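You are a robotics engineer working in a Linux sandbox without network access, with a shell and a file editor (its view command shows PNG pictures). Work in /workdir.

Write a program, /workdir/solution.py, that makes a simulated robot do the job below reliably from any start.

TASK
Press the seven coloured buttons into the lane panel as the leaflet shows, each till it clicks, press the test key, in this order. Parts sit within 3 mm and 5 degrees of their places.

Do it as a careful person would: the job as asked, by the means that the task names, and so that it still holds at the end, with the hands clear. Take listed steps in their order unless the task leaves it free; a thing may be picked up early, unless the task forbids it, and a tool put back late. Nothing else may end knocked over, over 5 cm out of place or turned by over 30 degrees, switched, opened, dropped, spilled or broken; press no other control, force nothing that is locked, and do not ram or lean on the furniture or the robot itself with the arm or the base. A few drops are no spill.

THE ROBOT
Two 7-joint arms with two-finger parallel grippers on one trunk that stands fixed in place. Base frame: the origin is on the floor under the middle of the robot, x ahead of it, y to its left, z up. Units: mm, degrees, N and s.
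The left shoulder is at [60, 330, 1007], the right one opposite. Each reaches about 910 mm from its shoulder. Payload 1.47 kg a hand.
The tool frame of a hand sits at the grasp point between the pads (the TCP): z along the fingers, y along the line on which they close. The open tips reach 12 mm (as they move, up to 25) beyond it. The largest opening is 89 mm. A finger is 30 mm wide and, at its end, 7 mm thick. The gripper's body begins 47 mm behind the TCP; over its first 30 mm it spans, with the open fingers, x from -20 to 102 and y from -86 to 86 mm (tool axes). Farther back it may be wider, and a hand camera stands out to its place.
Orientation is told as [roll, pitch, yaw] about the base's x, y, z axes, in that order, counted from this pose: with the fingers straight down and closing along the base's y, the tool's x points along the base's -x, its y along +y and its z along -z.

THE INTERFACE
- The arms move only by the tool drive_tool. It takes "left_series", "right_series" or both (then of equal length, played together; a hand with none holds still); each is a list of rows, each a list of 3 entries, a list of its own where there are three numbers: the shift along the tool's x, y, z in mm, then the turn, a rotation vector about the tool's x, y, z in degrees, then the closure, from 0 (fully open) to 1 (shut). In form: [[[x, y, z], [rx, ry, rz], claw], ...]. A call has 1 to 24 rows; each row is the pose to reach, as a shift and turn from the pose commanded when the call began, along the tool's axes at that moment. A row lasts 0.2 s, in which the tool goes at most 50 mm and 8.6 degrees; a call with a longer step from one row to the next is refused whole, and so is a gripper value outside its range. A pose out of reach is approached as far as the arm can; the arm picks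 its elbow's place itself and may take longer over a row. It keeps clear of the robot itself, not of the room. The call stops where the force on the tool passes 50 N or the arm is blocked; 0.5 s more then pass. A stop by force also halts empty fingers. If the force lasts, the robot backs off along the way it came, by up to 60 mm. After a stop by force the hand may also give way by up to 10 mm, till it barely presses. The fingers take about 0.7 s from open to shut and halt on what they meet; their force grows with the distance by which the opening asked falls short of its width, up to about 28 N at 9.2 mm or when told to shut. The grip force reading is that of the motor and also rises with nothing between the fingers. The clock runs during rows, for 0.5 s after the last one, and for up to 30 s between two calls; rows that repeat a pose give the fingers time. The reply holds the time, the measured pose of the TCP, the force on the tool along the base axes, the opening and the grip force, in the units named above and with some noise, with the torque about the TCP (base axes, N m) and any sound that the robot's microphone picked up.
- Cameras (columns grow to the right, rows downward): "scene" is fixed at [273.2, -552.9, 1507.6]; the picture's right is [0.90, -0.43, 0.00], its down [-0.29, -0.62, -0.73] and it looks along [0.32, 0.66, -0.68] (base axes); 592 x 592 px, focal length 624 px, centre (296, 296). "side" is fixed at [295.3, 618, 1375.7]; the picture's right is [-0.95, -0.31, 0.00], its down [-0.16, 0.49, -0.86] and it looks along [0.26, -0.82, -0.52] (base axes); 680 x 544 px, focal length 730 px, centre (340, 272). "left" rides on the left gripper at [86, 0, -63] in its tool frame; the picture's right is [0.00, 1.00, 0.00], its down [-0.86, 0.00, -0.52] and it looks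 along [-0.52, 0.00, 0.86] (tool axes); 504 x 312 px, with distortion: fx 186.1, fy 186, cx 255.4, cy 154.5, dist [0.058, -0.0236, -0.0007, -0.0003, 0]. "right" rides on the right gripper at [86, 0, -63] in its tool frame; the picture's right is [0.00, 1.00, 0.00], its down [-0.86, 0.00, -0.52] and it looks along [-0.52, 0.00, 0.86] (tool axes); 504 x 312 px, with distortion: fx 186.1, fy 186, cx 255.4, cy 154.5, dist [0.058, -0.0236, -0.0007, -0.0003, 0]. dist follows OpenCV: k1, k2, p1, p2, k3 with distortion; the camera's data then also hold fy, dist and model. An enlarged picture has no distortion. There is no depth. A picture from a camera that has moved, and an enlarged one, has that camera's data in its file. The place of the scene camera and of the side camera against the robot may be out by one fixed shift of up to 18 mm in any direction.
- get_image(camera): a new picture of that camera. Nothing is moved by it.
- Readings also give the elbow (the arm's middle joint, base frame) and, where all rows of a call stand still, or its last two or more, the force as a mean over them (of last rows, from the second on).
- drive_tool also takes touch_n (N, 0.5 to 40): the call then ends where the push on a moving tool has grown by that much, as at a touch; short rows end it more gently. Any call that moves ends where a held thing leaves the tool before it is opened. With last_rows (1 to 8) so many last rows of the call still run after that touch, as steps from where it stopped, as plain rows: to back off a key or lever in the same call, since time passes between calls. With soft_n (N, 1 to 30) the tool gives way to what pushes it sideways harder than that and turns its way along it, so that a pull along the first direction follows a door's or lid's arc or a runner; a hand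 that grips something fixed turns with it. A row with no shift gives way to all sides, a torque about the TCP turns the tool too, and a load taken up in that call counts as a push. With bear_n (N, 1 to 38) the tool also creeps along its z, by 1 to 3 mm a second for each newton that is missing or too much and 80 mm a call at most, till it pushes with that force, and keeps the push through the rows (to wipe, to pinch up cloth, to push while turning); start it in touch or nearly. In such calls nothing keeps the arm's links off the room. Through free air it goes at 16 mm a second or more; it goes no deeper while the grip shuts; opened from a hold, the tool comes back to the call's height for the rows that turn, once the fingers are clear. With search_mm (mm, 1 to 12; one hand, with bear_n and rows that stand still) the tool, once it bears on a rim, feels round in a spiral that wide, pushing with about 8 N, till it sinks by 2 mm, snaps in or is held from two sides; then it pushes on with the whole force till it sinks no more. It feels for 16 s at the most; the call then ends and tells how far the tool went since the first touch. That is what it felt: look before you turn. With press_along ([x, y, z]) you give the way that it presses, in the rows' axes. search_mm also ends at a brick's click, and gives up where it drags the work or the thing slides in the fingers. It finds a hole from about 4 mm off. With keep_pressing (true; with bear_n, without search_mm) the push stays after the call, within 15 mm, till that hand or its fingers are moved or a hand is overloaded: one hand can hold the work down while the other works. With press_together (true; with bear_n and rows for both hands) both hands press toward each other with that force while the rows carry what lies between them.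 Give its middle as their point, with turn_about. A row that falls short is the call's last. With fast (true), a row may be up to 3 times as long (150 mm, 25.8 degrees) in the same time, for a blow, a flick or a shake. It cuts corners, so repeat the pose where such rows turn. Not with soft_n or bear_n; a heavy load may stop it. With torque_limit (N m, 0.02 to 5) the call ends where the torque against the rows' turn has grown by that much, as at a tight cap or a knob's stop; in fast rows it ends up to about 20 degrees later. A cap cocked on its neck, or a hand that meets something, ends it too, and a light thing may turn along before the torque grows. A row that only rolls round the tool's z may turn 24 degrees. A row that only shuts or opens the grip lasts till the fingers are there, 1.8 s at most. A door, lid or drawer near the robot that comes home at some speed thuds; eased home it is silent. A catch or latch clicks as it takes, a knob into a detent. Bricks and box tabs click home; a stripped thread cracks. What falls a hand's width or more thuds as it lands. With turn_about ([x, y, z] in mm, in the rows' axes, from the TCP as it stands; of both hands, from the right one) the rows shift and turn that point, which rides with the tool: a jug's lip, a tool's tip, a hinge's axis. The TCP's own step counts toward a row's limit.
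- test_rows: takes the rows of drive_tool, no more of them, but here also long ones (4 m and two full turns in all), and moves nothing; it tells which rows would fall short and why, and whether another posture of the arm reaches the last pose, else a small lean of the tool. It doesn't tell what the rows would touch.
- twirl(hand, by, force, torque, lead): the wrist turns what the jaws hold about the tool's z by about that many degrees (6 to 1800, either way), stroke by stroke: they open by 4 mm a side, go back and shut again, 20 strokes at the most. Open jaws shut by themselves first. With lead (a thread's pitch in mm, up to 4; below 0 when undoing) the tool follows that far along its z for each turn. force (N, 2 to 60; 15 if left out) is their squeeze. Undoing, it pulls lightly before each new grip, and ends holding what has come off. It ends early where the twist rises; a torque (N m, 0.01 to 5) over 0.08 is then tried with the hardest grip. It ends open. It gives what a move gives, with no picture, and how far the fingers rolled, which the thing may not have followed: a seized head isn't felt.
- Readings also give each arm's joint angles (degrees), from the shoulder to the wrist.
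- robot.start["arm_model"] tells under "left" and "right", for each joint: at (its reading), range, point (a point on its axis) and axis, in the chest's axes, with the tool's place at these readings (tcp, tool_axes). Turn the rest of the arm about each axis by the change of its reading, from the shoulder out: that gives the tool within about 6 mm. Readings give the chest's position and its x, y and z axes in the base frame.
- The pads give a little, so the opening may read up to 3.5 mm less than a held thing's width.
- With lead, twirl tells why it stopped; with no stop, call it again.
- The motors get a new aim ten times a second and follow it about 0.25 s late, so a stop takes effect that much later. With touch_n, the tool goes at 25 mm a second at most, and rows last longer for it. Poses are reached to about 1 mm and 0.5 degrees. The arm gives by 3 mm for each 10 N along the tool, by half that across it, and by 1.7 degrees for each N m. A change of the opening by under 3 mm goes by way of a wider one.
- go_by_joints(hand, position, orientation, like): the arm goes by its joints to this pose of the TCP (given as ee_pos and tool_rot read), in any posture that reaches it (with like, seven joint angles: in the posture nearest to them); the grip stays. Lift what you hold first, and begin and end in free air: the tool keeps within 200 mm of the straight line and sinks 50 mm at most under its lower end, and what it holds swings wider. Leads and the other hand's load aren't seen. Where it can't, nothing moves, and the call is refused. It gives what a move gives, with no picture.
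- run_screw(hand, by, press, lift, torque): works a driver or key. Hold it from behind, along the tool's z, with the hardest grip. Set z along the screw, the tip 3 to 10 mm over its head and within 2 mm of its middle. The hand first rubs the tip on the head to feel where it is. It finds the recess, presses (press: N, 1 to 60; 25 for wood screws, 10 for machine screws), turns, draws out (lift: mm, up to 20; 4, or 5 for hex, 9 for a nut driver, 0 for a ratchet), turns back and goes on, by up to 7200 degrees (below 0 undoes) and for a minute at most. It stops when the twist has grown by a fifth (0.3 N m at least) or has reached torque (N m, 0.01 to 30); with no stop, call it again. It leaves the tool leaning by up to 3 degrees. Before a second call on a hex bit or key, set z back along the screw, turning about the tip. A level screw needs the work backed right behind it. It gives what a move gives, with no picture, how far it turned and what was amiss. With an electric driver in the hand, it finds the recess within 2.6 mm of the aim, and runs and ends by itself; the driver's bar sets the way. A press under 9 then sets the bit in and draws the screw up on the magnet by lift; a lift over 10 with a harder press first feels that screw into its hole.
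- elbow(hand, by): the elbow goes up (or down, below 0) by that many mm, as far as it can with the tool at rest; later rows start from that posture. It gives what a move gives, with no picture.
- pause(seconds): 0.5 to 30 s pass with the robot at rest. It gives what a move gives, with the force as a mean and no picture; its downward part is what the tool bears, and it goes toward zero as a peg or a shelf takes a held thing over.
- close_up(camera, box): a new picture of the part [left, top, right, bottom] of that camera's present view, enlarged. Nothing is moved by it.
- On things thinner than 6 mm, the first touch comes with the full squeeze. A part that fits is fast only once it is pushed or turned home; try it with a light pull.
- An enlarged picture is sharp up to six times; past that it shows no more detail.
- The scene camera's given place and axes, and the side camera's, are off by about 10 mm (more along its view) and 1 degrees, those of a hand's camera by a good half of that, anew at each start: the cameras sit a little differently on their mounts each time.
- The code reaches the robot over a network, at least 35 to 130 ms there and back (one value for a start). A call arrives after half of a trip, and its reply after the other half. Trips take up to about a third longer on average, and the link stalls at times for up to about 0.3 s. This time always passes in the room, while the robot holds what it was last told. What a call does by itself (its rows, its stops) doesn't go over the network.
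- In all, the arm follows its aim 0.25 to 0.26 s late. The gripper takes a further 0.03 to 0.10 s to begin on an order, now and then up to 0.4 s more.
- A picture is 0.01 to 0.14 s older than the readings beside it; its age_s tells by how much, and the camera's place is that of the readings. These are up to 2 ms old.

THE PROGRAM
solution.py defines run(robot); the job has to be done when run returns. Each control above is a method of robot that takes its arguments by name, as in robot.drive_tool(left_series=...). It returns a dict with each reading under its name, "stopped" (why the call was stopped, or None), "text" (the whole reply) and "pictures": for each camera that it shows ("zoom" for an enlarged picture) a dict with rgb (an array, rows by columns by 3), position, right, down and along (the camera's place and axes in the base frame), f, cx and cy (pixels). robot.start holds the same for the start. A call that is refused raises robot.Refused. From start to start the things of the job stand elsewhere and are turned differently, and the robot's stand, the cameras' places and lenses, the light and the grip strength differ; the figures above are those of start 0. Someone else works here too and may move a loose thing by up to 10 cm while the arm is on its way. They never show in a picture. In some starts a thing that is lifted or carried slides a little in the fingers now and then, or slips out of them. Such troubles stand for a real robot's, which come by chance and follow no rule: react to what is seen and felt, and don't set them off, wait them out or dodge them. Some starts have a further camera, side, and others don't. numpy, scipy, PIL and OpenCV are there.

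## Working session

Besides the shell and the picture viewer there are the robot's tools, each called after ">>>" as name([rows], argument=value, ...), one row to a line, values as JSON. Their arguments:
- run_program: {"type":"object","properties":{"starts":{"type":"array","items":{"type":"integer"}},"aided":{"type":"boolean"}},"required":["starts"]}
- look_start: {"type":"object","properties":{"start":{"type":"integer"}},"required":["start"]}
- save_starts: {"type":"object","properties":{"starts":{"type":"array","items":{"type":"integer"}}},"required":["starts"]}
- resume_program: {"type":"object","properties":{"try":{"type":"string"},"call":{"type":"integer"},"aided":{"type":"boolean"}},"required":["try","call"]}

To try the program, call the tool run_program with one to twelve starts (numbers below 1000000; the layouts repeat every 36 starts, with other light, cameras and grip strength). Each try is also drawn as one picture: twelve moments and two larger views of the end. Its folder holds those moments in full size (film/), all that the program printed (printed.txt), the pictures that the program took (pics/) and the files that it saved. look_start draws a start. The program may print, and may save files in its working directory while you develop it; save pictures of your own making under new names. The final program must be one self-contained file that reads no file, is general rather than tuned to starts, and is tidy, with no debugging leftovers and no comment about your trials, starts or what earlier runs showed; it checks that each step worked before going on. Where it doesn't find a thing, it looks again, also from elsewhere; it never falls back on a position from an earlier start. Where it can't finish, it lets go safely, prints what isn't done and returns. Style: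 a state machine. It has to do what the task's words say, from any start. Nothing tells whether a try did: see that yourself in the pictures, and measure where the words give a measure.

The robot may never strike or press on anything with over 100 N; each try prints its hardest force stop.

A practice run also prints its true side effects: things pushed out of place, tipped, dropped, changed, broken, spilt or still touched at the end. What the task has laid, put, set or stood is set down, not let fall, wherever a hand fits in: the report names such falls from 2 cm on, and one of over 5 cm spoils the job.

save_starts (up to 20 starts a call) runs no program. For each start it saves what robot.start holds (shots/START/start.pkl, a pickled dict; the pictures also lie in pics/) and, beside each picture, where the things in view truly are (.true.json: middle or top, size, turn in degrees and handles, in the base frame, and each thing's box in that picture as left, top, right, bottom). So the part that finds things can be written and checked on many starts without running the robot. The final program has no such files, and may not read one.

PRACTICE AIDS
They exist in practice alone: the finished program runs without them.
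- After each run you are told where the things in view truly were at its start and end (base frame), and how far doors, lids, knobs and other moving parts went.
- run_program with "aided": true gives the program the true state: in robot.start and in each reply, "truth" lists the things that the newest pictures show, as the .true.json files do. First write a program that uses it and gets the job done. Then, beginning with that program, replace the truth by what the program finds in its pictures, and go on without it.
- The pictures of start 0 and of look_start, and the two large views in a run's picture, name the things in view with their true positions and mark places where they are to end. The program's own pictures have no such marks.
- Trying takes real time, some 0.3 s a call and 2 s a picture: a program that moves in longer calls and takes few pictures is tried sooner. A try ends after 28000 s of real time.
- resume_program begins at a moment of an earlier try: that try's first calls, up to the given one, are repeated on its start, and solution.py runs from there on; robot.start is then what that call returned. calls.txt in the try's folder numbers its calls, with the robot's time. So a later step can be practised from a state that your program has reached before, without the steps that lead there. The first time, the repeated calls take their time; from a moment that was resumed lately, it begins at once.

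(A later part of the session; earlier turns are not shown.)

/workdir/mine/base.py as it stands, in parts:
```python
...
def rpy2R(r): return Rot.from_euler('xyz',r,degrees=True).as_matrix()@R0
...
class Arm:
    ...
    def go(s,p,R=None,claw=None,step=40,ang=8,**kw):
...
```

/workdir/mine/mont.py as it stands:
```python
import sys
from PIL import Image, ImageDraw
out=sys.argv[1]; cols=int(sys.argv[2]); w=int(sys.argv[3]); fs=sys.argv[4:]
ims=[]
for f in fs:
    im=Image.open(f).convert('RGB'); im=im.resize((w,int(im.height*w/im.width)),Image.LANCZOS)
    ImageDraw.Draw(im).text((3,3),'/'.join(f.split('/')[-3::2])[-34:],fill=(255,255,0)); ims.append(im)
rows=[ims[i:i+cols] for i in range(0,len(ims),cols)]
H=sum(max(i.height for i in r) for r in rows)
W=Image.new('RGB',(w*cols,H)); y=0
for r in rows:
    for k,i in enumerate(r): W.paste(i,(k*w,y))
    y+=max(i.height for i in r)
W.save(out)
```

```bash
cd /workdir; d=$(ls -d runs/* | tail -1); cut -c1-900 $d/log.txt | grep -v -e ^left_f -e ^right_f -e chest -e grip_f;  python3 mine/mont.py mine/m.png 4 450 $(ls $d/pics/*.png | tail -n +5)
```

```text
[{'name': 'red lane button', 'centre': [531.0, 137.0, 759.0], 'size': [24.0, 24.0, 36.0], 'yaw': -71.0, 'tilt': 151, 'foot_top_z': [735.0, 783.0]}, {'name': 'white lane button', 'centre': [630.0, -20.0, 758.0], 'size': [24.0, 24.0, 36.0], 'yaw': 167.0, 'tilt': 0, 'foot_top_z': [740.0, 776.0]}, {'name': 'green lane button', 'centre': [404.0, -51.0, 758.0], 'size': [24.0, 24.0, 36.0], 'yaw': -115.0, 'tilt': 0, 'foot_top_z': [740.0, 776.0]}, {'name': 'yellow lane button', 'centre': [332.0, 78.0, 758.0], 'size': [24.0, 24.0, 36.0], 'yaw': -27.0, 'tilt': 0, 'foot_top_z': [740.0, 776.0]}, {'name': 'blue lane button', 'centre': [646.0, 120.0, 758.0], 'size': [24.0, 24.0, 36.0],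 'yaw': 60.0, 'tilt': 0, 'foot_top_z': [740.0, 776.0]}, {'name': 'black lane button', 'centre': [334.0, 145.0, 758.0], 'size': [24.0, 24.0, 36.0], 'yaw': -89.0, 'tilt': 0, 'foot_top_z': [740.0, 776.0]}, {'name': 'orange l
{'stopped': None, 'text': 'right hand would fall short: row 5 (row 5: the arm is stretched; short by 396.0 mm and 200.0 degrees; no clear posture reaches the last pose from here)', 'right hand would fall short': 'row 5 (row 5: the arm is stretched; short by 396.0 mm and 200.0 degrees; no clear posture reaches the last pose from here)', 'truth': [{'name': 'red lane button', 'centre': [531.0, 137.0, 759.0], 'size': [24.0, 24.0, 36.0], 'yaw': -71.0, 'tilt': 151, 'foot_top_z': [735.0, 783.0]}, {'name': 'white lane button', 'centre': [630.0, -20.0, 758.0], 'size': [24.0, 24.0, 36.0], 'yaw': 167.0, 'tilt': 0, 'foot_top_z': [740.0, 776.0]}, {'name': 'green lane button', 'centre': [404.0, -51.0, 758.0], 'size': [24.0, 24.0, 36.0], 'yaw': -115.0, 'tilt': 0, 'foot_top_z': [740.0, 776.0]}, {'name': 'yellow lane button', 'centre': [332.0, 78.0, 758.0], 'size': [24.0, 24.0, 36.0], 'yaw': -27.0, 'tilt
{'stopped': None, 'text': 'every row is in reach', 'every row is in reach': '', 'truth': [{'name': 'red lane button', 'centre': [531.0, 137.0, 759.0], 'size': [24.0, 24.0, 36.0], 'yaw': -71.0, 'tilt': 151, 'foot_top_z': [735.0, 783.0]}, {'name': 'white lane button', 'centre': [630.0, -20.0, 758.0], 'size': [24.0, 24.0, 36.0], 'yaw': 167.0, 'tilt': 0, 'foot_top_z': [740.0, 776.0]}, {'name': 'green lane button', 'centre': [404.0, -51.0, 758.0], 'size': [24.0, 24.0, 36.0], 'yaw': -115.0, 'tilt': 0, 'foot_top_z': [740.0, 776.0]}, {'name': 'yellow lane button', 'centre': [332.0, 78.0, 758.0], 'size': [24.0, 24.0, 36.0], 'yaw': -27.0, 'tilt': 0, 'foot_top_z': [740.0, 776.0]},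 {'name': 'blue lane button', 'centre': [646.0, 120.0, 758.0], 'size': [24.0, 24.0, 36.0], 'yaw': 60.0, 'tilt': 0, 'foot_top_z': [740.0, 776.0]}, {'name': 'black lane button', 'centre': [334.0, 145.0, 758.0], 'size': [24.0
{'stopped': None, 'text': 'every row is in reach', 'every row is in reach': '', 'truth': [{'name': 'red lane button', 'centre': [531.0, 137.0, 759.0], 'size': [24.0, 24.0, 36.0], 'yaw': -71.0, 'tilt': 151, 'foot_top_z': [735.0, 783.0]}, {'name': 'white lane button', 'centre': [630.0, -20.0, 758.0], 'size': [24.0, 24.0, 36.0], 'yaw': 167.0, 'tilt': 0, 'foot_top_z': [740.0, 776.0]}, {'name': 'green lane button', 'centre': [404.0, -51.0, 758.0], 'size': [24.0, 24.0, 36.0], 'yaw': -115.0, 'tilt': 0, 'foot_top_z': [740.0, 776.0]}, {'name': 'yellow lane button', 'centre': [332.0, 78.0, 758.0], 'size': [24.0, 24.0, 36.0], 'yaw': -27.0, 'tilt': 0, 'foot_top_z': [740.0, 776.0]}, {'name': 'blue lane button', 'centre': [646.0, 120.0, 758.0], 'size': [24.0, 24.0, 36.0], 'yaw': 60.0, 'tilt': 0, 'foot_top_z': [740.0, 776.0]}, {'name': 'black lane button', 'centre': [334.0, 145.0, 758.0], 'size': [24.0
{'stopped': None, 'text': 'right hand would fall short: row 1, 2 (row 1: the arm would meet the other arm; short by 220.0 mm and 0.0 degrees; no clear posture reaches the last pose from here; it does with the tool turned by [15.0, 0.0, 0.0] degrees about the base axes)', 'right hand would fall short': 'row 1, 2 (row 1: the arm would meet the other arm; short by 220.0 mm and 0.0 degrees; no clear posture reaches the last pose from here; it does with the tool turned by [15.0, 0.0, 0.0] degrees about the base axes)', 'truth': [{'name': 'red lane button', 'centre': [531.0, 137.0, 759.0], 'size': [24.0, 24.0, 36.0], 'yaw': -71.0, 'tilt': 151, 'foot_top_z': [735.0, 783.0]},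 {'name': 'white lane button', 'centre': [630.0, -20.0, 758.0], 'size': [24.0, 24.0, 36.0], 'yaw': 167.0, 'tilt': 0, 'foot_top_z': [740.0, 776.0]}, {'name': 'green lane button', 'centre': [404.0, -51.0, 758.0], 'size': [24.0
t: 2.6
left_ee_pos: [248.2, 551.0, 1151.2]
left_tool_rot: [-0.2, -0.1, 0.0]
left_joint angles: [61.6, -75.4, -32.8, 109.1, -45.8, 133.1, -162.9]
left_elbow: [-46.5, 584.9, 1124.8]
right_ee_pos: [383.1, -82.5, 1110.6]
right_tool_rot: [0.0, 0.0, 0.0]
right_joint angles: [43.8, -13.4, -5.4, 107.4, -1.3, 85.9, -141.4]
right_elbow: [51.9, -346.1, 1302.2]
left joints allow a turn about the tool's z of: [30.0, -360.0]
{'name': 'red lane button', 'centre': [531.0, 137.0, 759.0], 'size': [24.0, 24.0, 36.0], 'yaw': -71.0, 'tilt': 151, 'foot_top_z': [735.0, 783.0]}
scene [ 658.3 -285.1 1589.3]
side [ 219.3  657.  1576.6]
0 [422.0, -50.1, 1000.8] [0.1, -0.1, 0.0] [43.2, -3.5, -5.4, 115.3, -0.4, 68.1, -142.0]
45 [420.2, -50.2, 1000.1] [0.0, -0.1, -44.9] [41.3, -3.8, -3.3, 115.7, -0.4, 68.0, -97.0]
90 [420.0, -50.0, 1000.1] [-0.1, -0.2, -90.0] [39.4, -3.6, -1.4, 115.5, -0.2, 68.3, -52.0]
135 [420.7, -49.9, 1000.0] [0.0, -0.2, -134.9] [37.5, -3.5, 0.3, 115.3, 0.0, 68.4, -7.3]
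180 [420.3, -49.4, 1000.1] [-0.1, -0.2, 179.8] [35.6, -3.5, 2.1, 115.4, 0.4, 68.3, 37.8]
t: 14.8
left_ee_pos: [422.4, 331.2, 1100.7]
left_tool_rot: [0.3, 59.0, 90.2]
left_joint angles: [61.8, -53.6, -67.9, 122.8, 10.8, 79.2, -87.8]
left_elbow: [-2.9, 551.0, 1193.8]
right_ee_pos: [420.2, -49.4, 1000.1]
right_tool_rot: [-0.1, -0.2, 180.0]
right_joint angles: [35.7, -3.5, 2.1, 115.4, 0.3, 68.3, 37.7]
right_elbow: [87.6, -305.9, 1301.7]
left joints allow a turn about the tool's z of: [140.0, -290.0]
180 [420.2, -49.4, 1000.1] [-0.1, -0.2, 180.0] [35.7, -3.5, 2.1, 115.4, 0.3, 68.3, 37.7]
90 [419.9, -50.0, 999.8] [0.0, -0.2, -90.2] [36.9, -3.6, 1.1, 115.6, -0.1, 68.2, -51.8]
90 [419.9, -50.0, 999.8] [0.0, -0.2, -90.2] [36.9, -3.6, 1.1, 115.6, -0.1, 68.2, -51.8]
90 [419.9, -50.0, 999.8] [0.0, -0.2, -90.2] [36.9, -3.6, 1.1, 115.6, -0.1, 68.2, -51.8]
```

View /workdir/mine/m.png

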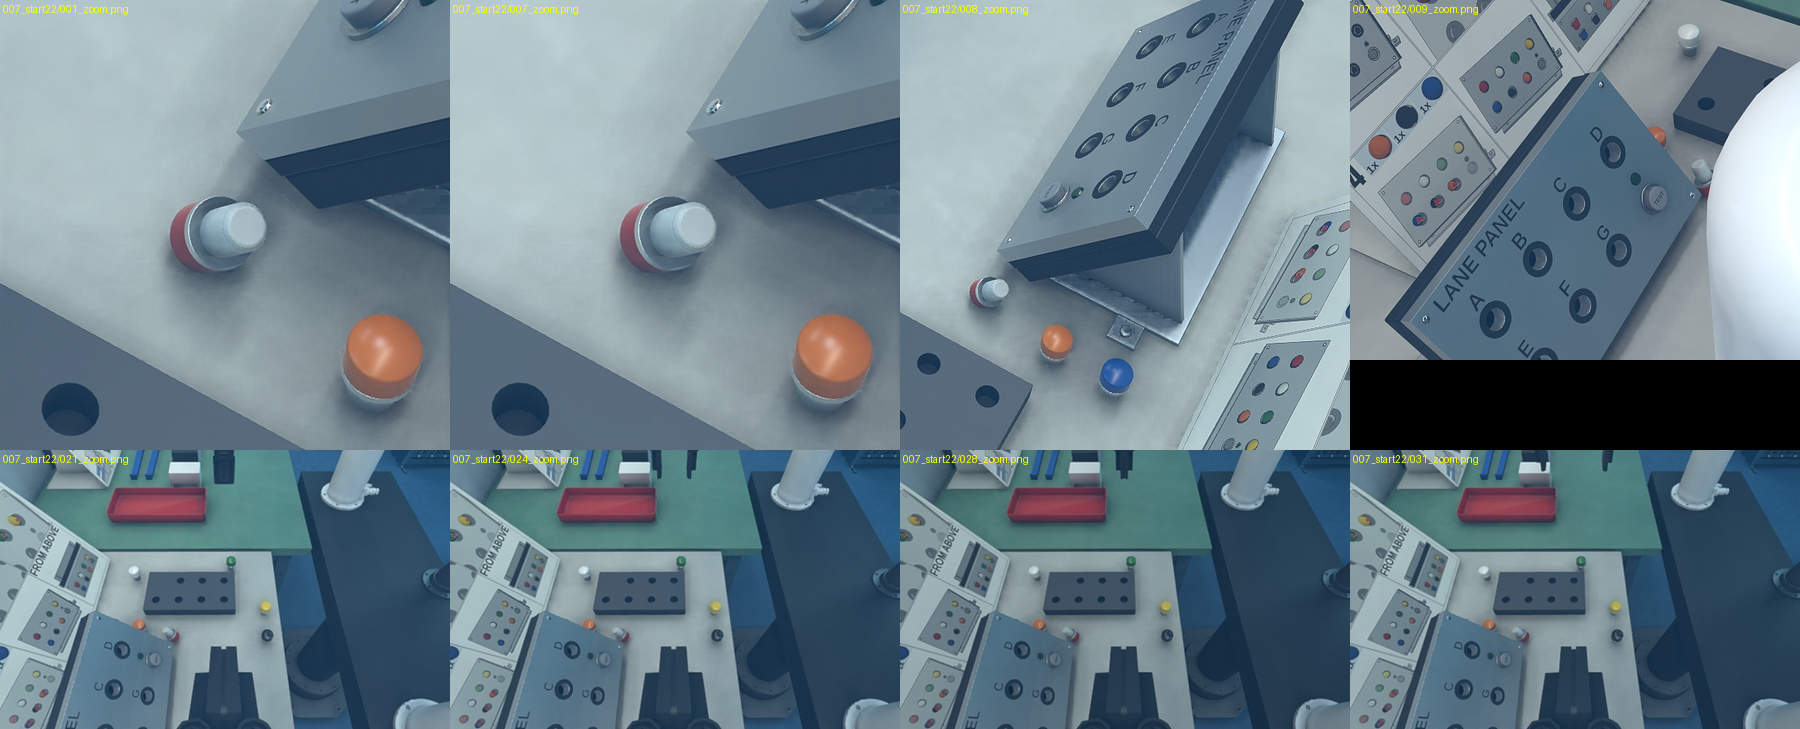

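```bash
cd /workdir; cat mine/base.py > solution.py; cat >> solution.py <<'EOF'
LOG=open('log.txt','w')
def log(*a): print(*a,file=LOG,flush=True)
def proj(pic,P):
    d=np.array(P,float)-pic['position']; z=d@pic['along']
    return np.array([pic['cx']+pic['f']*(d@pic['right'])/z, pic['cy']+pic['f']*(d@pic['down'])/z])
def Rz(a): return Rot.from_rotvec([0,0,a],degrees=True).as_matrix()
def run(robot):
    a=Arm(robot,'right'); l=Arm(robot,'left')
    S=robot.start['pictures']['scene']
    r=l.go([250,550,1150])
    P=np.array([600,60,1000.])
    d=P-np.array([0,0,0])-S['position']; d/=np.linalg.norm(d)
    z=np.array([1,0.3,-.2]); z-=d*(z@d); z/=np.linalg.norm(z)
    out=[]
    for name,x in [('side',np.cross(d,z)),('front',d)]:
        R=np.c_[x,np.cross(z,x),z]
        for claw in ([.55] if name=='side' else [.55,1,.72]):
            r=a.go(P,R,claw=claw); r=robot.pause(seconds=1)
            u=proj(S,P-z*110); h=150
            q=robot.close_up(camera='scene',box=[max(0,int(u[0]-h)),max(0,int(u[1]-h)),int(u[0]+h),int(u[1]+h)])
            out.append((name,np.array(r['right_ee_pos']),rpy2R(r['right_tool_rot']),q['pictures']['zoom'],r['right_finger_gap']))
            log(r['text'])
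    pickle.dump(out,open('hand.pkl','wb'))
EOF
```

```text
(no output)
```

>>> run_program(starts=[22])

```text
start 22: the program ran to its end; ended at 18 s after 13 calls; force stops 0; side effects: none; picture: runs/008_start22/film.png
truly, at the start (base frame, mm): red lane button middle [531.0, 137.0, 759.0], turned -71.0 degrees; white lane button middle [630.0, -20.0, 758.0], turned 167.0 degrees; green lane button middle [404.0, -51.0, 758.0], turned -115.0 degrees; yellow lane button middle [332.0, 78.0, 758.0], turned -27.0 degrees; blue lane button middle [646.0, 120.0, 758.0], turned 60.0 degrees; black lane button middle [334.0, 145.0, 758.0], turned -89.0 degrees; orange lane button middle [595.0, 121.0, 758.0], turned -147.0 degrees; test key middle [542.0, 210.0, 811.0], slid to -0.0 (shut 0.0, open 3.0); button holder middle [496.0, 30.0, 752.0], turned -90.0 degrees
truly, at the end (base frame, mm): red lane button middle [531.0, 137.0, 759.0], turned -71.0 degrees; white lane button middle [630.0, -20.0, 758.0], turned 167.0 degrees; green lane button middle [404.0, -51.0, 758.0], turned -115.0 degrees; yellow lane button middle [332.0, 78.0, 758.0], turned -27.0 degrees; blue lane button middle [646.0, 120.0, 758.0], turned 60.0 degrees; black lane button middle [334.0, 145.0, 758.0], turned -89.0 degrees; orange lane button middle [595.0, 121.0, 758.0], turned -147.0 degrees; test key middle [542.0, 210.0, 811.0], slid to -0.0 (shut 0.0, open 3.0); button holder middle [496.0, 30.0, 752.0], turned -90.0 degrees; leaflet middle [804.0, 131.0, 873.0], turned -90.0 degrees; scrap tray middle [606.0, -275.0, 755.0], turned -90.0 degrees; divider plate middle [506.0, 570.0, 792.0], turned 0.0 degrees; divider plate middle [506.0, 606.0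, 792.0], turned 0.0 degrees
truly, parts that move: test key slides from 0 (shut) to 3 (open) mm: -0 at the start, -0 to -0 on the way, -0 at the end
```

```bash
cd /workdir; d=$(ls -d runs/* | tail -1); cat > mine/t2.py <<EOF
import numpy as np, pickle, cv2
from PIL import Image
out=pickle.load(open('$d/hand.pkl','rb')); ims=[]
for name,p,R,c,gap in out[:3]:
    S=2.5
    U,V=np.meshgrid(np.arange(-120,120,1/S),np.arange(-300,40,1/S))
    P=p+U[...,None]*R[:,0 if name=='side' else 1]+V[...,None]*R[:,2]-c['position']
    z=P@c['along']; x=c['cx']+c['f']*(P@c['right'])/z; y=c['cy']+c['f']*(P@c['down'])/z
    o=cv2.remap(c['rgb'],x.astype('f4')-.5,y.astype('f4')-.5,cv2.INTER_CUBIC)
    o=(255*(o/255.)**.7).astype('u1')
    for a in range(-100,120,20): cv2.line(o,(int((a+120)*S),0),(int((a+120)*S),900),(255,0,0) if a%100==0 else (255,255,0),1)
    for a in range(-300,40,20): cv2.line(o,(0,int((a+300)*S)),(1400,int((a+300)*S)),(255,0,0) if a%100==0 else (255,255,0),1)
    ims.append(o); print(name,gap)
Image.fromarray(np.hstack(ims)).save('mine/m.png')
EOF
python3 mine/t2.py
```

```text
side 40.4
front 40.4
front 0.0
```

View /workdir/mine/m.png

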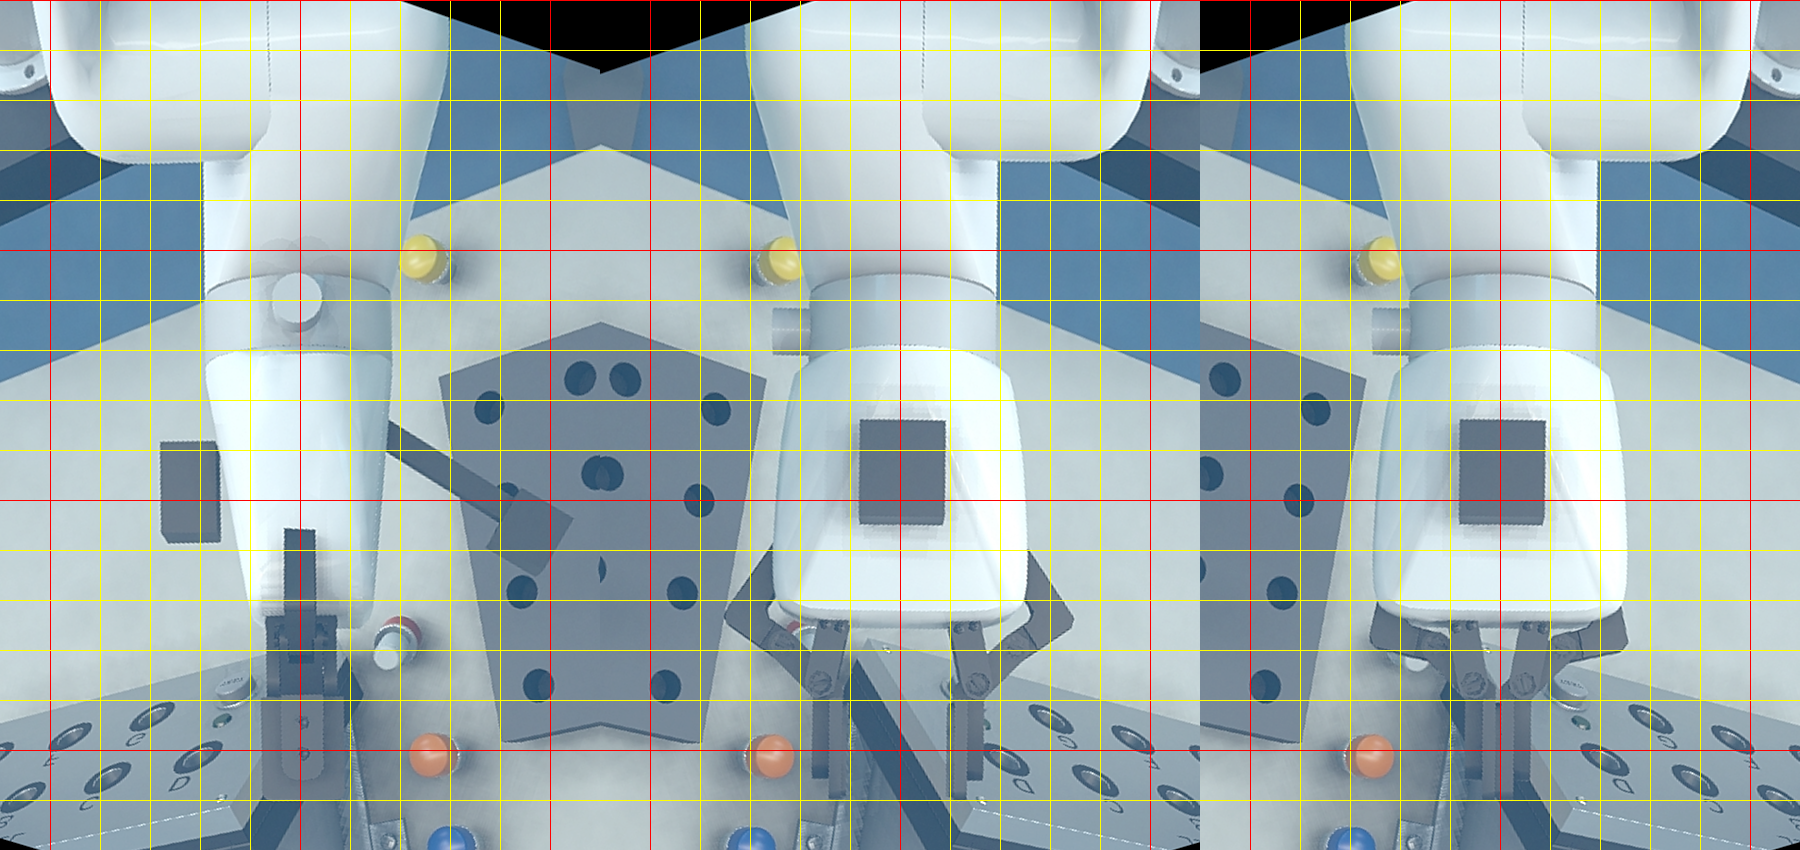

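>>> save_starts(starts=[39,44,47,58,1083,1102,5003,77777,123456,500011,999999,31415])

```text
shots/39: start.pkl, pics/000_scene.true.json, pics/000_right.true.json, pics/000_left.true.json, pics/000_side.true.json
shots/44: start.pkl, pics/000_scene.true.json, pics/000_right.true.json, pics/000_left.true.json, pics/000_side.true.json
shots/47: start.pkl, pics/000_scene.true.json, pics/000_right.true.json, pics/000_left.true.json, pics/000_side.true.json
shots/58: start.pkl, pics/000_scene.true.json, pics/000_right.true.json, pics/000_left.true.json, pics/000_side.true.json
shots/1083: start.pkl, pics/000_scene.true.json, pics/000_right.true.json, pics/000_left.true.json, pics/000_side.true.json
shots/1102: start.pkl, pics/000_scene.true.json, pics/000_right.true.json, pics/000_left.true.json, pics/000_side.true.json
shots/5003: start.pkl, pics/000_scene.true.json, pics/000_right.true.json, pics/000_left.true.json, pics/000_side.true.json
shots/77777: start.pkl, pics/000_scene.true.json, pics/000_right.true.json, pics/000_left.true.json, pics/000_side.true.json
shots/123456: start.pkl, pics/000_scene.true.json, pics/000_right.true.json, pics/000_left.true.json, pics/000_side.true.json
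shots/500011: start.pkl, pics/000_scene.true.json, pics/000_right.true.json, pics/000_left.true.json, pics/000_side.true.json
shots/999999: start.pkl, pics/000_scene.true.json, pics/000_right.true.json, pics/000_left.true.json, pics/000_side.true.json
shots/31415: start.pkl, pics/000_scene.true.json, pics/000_right.true.json, pics/000_left.true.json, pics/000_side.true.json
```

```bash
cd /workdir; python3 -c "
import pickle,numpy as np, json, glob
from PIL import Image, ImageDraw
W=Image.new('RGB',(450*4,450*3))
for i,s in enumerate([39, 44, 47, 58, 1083, 1102, 5003, 77777, 123456, 500011, 999999, 31415]):
    d=pickle.load(open(f'shots/{s}/start.pkl','rb'))
    th={}
    for f in glob.glob(f'shots/{s}/pics/*.true.json'):
        for t in json.load(open(f))['things']: th[t['name']]=t
    print(s,s%36,list(d['pictures']), th.get('test key',{}).get('handles'), ' '.join(n[:3]+str([int(x) for x in t['centre']]).replace(' ','')+(str(t['tilt']) if t['tilt'] else '') for n,t in sorted(th.items()) if 'button' in n), d['right_ee_pos'],d['left_ee_pos'])
    im=Image.fromarray(d['pictures']['scene']['rgb']).resize((450,450)); ImageDraw.Draw(im).text((5,5),str(s),fill=(255,255,0))
    W.paste(im,(450*(i%4),450*(i//4)))
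W.save('mine/m.png')
"
```

```text
39 3 ['scene', 'right', 'left', 'side'] [[538.0, 110.0, 814.0]] bla[623,-9,758] blu[431,-178,758] but[496,-70,752] gre[494,105,758] ora[367,-139,758] red[663,-189,752]90 whi[441,73,758] yel[366,61,758] [372.2, -121.8, 1138.9] [363.6, 145.3, 1162.5]
44 8 ['scene', 'right', 'left', 'side'] [[588.0, 110.0, 814.0]] bla[689,9,758] blu[741,-78,752]90 gre[458,110,758] ora[513,135,758] red[573,-166,758] whi[504,55,758] yel[712,-169,758] [375.0, -113.4, 1166.0] [388.8, 251.0, 1149.2]
47 11 ['scene', 'right', 'left', 'side'] [[538.0, 110.0, 814.0]] bla[402,112,758] blu[564,47,758]180 but[496,-70,752] gre[760,-43,758] ora[641,5,758] red[414,51,758] whi[632,-50,758] yel[350,-156,758] [364.1, -143.8, 1107.7] [353.7, 167.4, 1153.1]
58 22 ['scene', 'right', 'left', 'side'] [[538.0, 210.0, 814.0]] bla[334,146,758] blu[646,120,758] but[496,30,752] gre[404,-51,758] ora[595,121,758] red[531,137,759]151 whi[630,-20,758] yel[332,78,758] [319.4, -25.8, 1149.3] [416.1, 308.1, 1124.4]
1083 3 ['scene', 'right', 'left', 'side'] [[538.0, 110.0, 814.0]] bla[623,-9,758] blu[431,-178,758] but[496,-70,752] gre[494,105,758] ora[367,-139,758] red[663,-189,752]90 whi[441,73,758] yel[366,61,758] [373.0, -119.7, 1104.3] [361.9, 149.3, 1124.8]
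1102 22 ['scene', 'right', 'left', 'side'] [[538.0, 210.0, 814.0]] bla[334,146,758] blu[646,120,758] but[496,30,752] gre[404,-51,758] ora[595,121,758] red[531,137,759]151 whi[630,-20,758] yel[332,78,758] [385.1, -71.3, 1100.0] [312.5, 235.5, 1168.3]
5003 35 ['scene', 'right', 'left', 'side'] [[538.0, 60.0, 814.0]] bla[425,-214,758] blu[505,-216,758] but[496,-120,752] gre[659,-160,758] ora[581,-26,758] red[453,-11,758] whi[356,-41,758] yel[331,-132,758] [364.1, -144.1, 1181.0] [356.0, 163.0, 1173.1]
77777 17 ['scene', 'right', 'left', 'side'] [[538.0, 10.0, 814.0]] bla[630,-258,758] blu[499,-18,758] but[496,-170,752] gre[339,-218,758] ora[362,-34,758] red[699,-198,758] whi[409,-66,758] yel[353,-166,758] [351.2, -172.9, 1112.7] [382.5, 83.7, 1086.1]
123456 12 ['scene', 'right', 'left', 'side'] [[538.0, 110.0, 814.0]] bla[435,64,758] blu[653,-55,758] but[496,-70,752] gre[594,36,758] ora[411,-169,758] red[364,16,758] whi[488,-175,758] yel[346,-118,758] [376.0, -109.0, 1128.8] [404.6, 224.7, 1102.3]
500011 7 ['scene', 'right', 'left', 'side'] [[588.0, 360.0, 814.0]] bla[454,347,758] blu[683,264,758] but[546,180,752] gre[748,291,758] ora[623,86,758] red[380,184,758] whi[506,353,758] yel[422,81,758] [390.1, 34.1, 1100.1] [354.9, 456.1, 1176.2]
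999999 27 ['scene', 'right', 'left', 'side'] [[638.0, 60.0, 814.0]] bla[743,-153,758] blu[723,-216,758] gre[545,3,758] ora[553,-54,758] red[687,-32,758] whi[640,-228,758] yel[572,-219,758] [372.1, -122.3, 1160.8] [372.5, 120.9, 1123.7]
31415 23 ['scene', 'right', 'left', 'side'] [[538.0, 160.0, 814.0]] bla[373,108,758] blu[446,-104,758] but[496,-20,752] gre[446,207,758] ora[494,71,758] red[354,-115,758] whi[433,113,758] yel[642,55,758] [386.3, -65.1, 1111.7] [390.1, 249.3, 1122.6]
```

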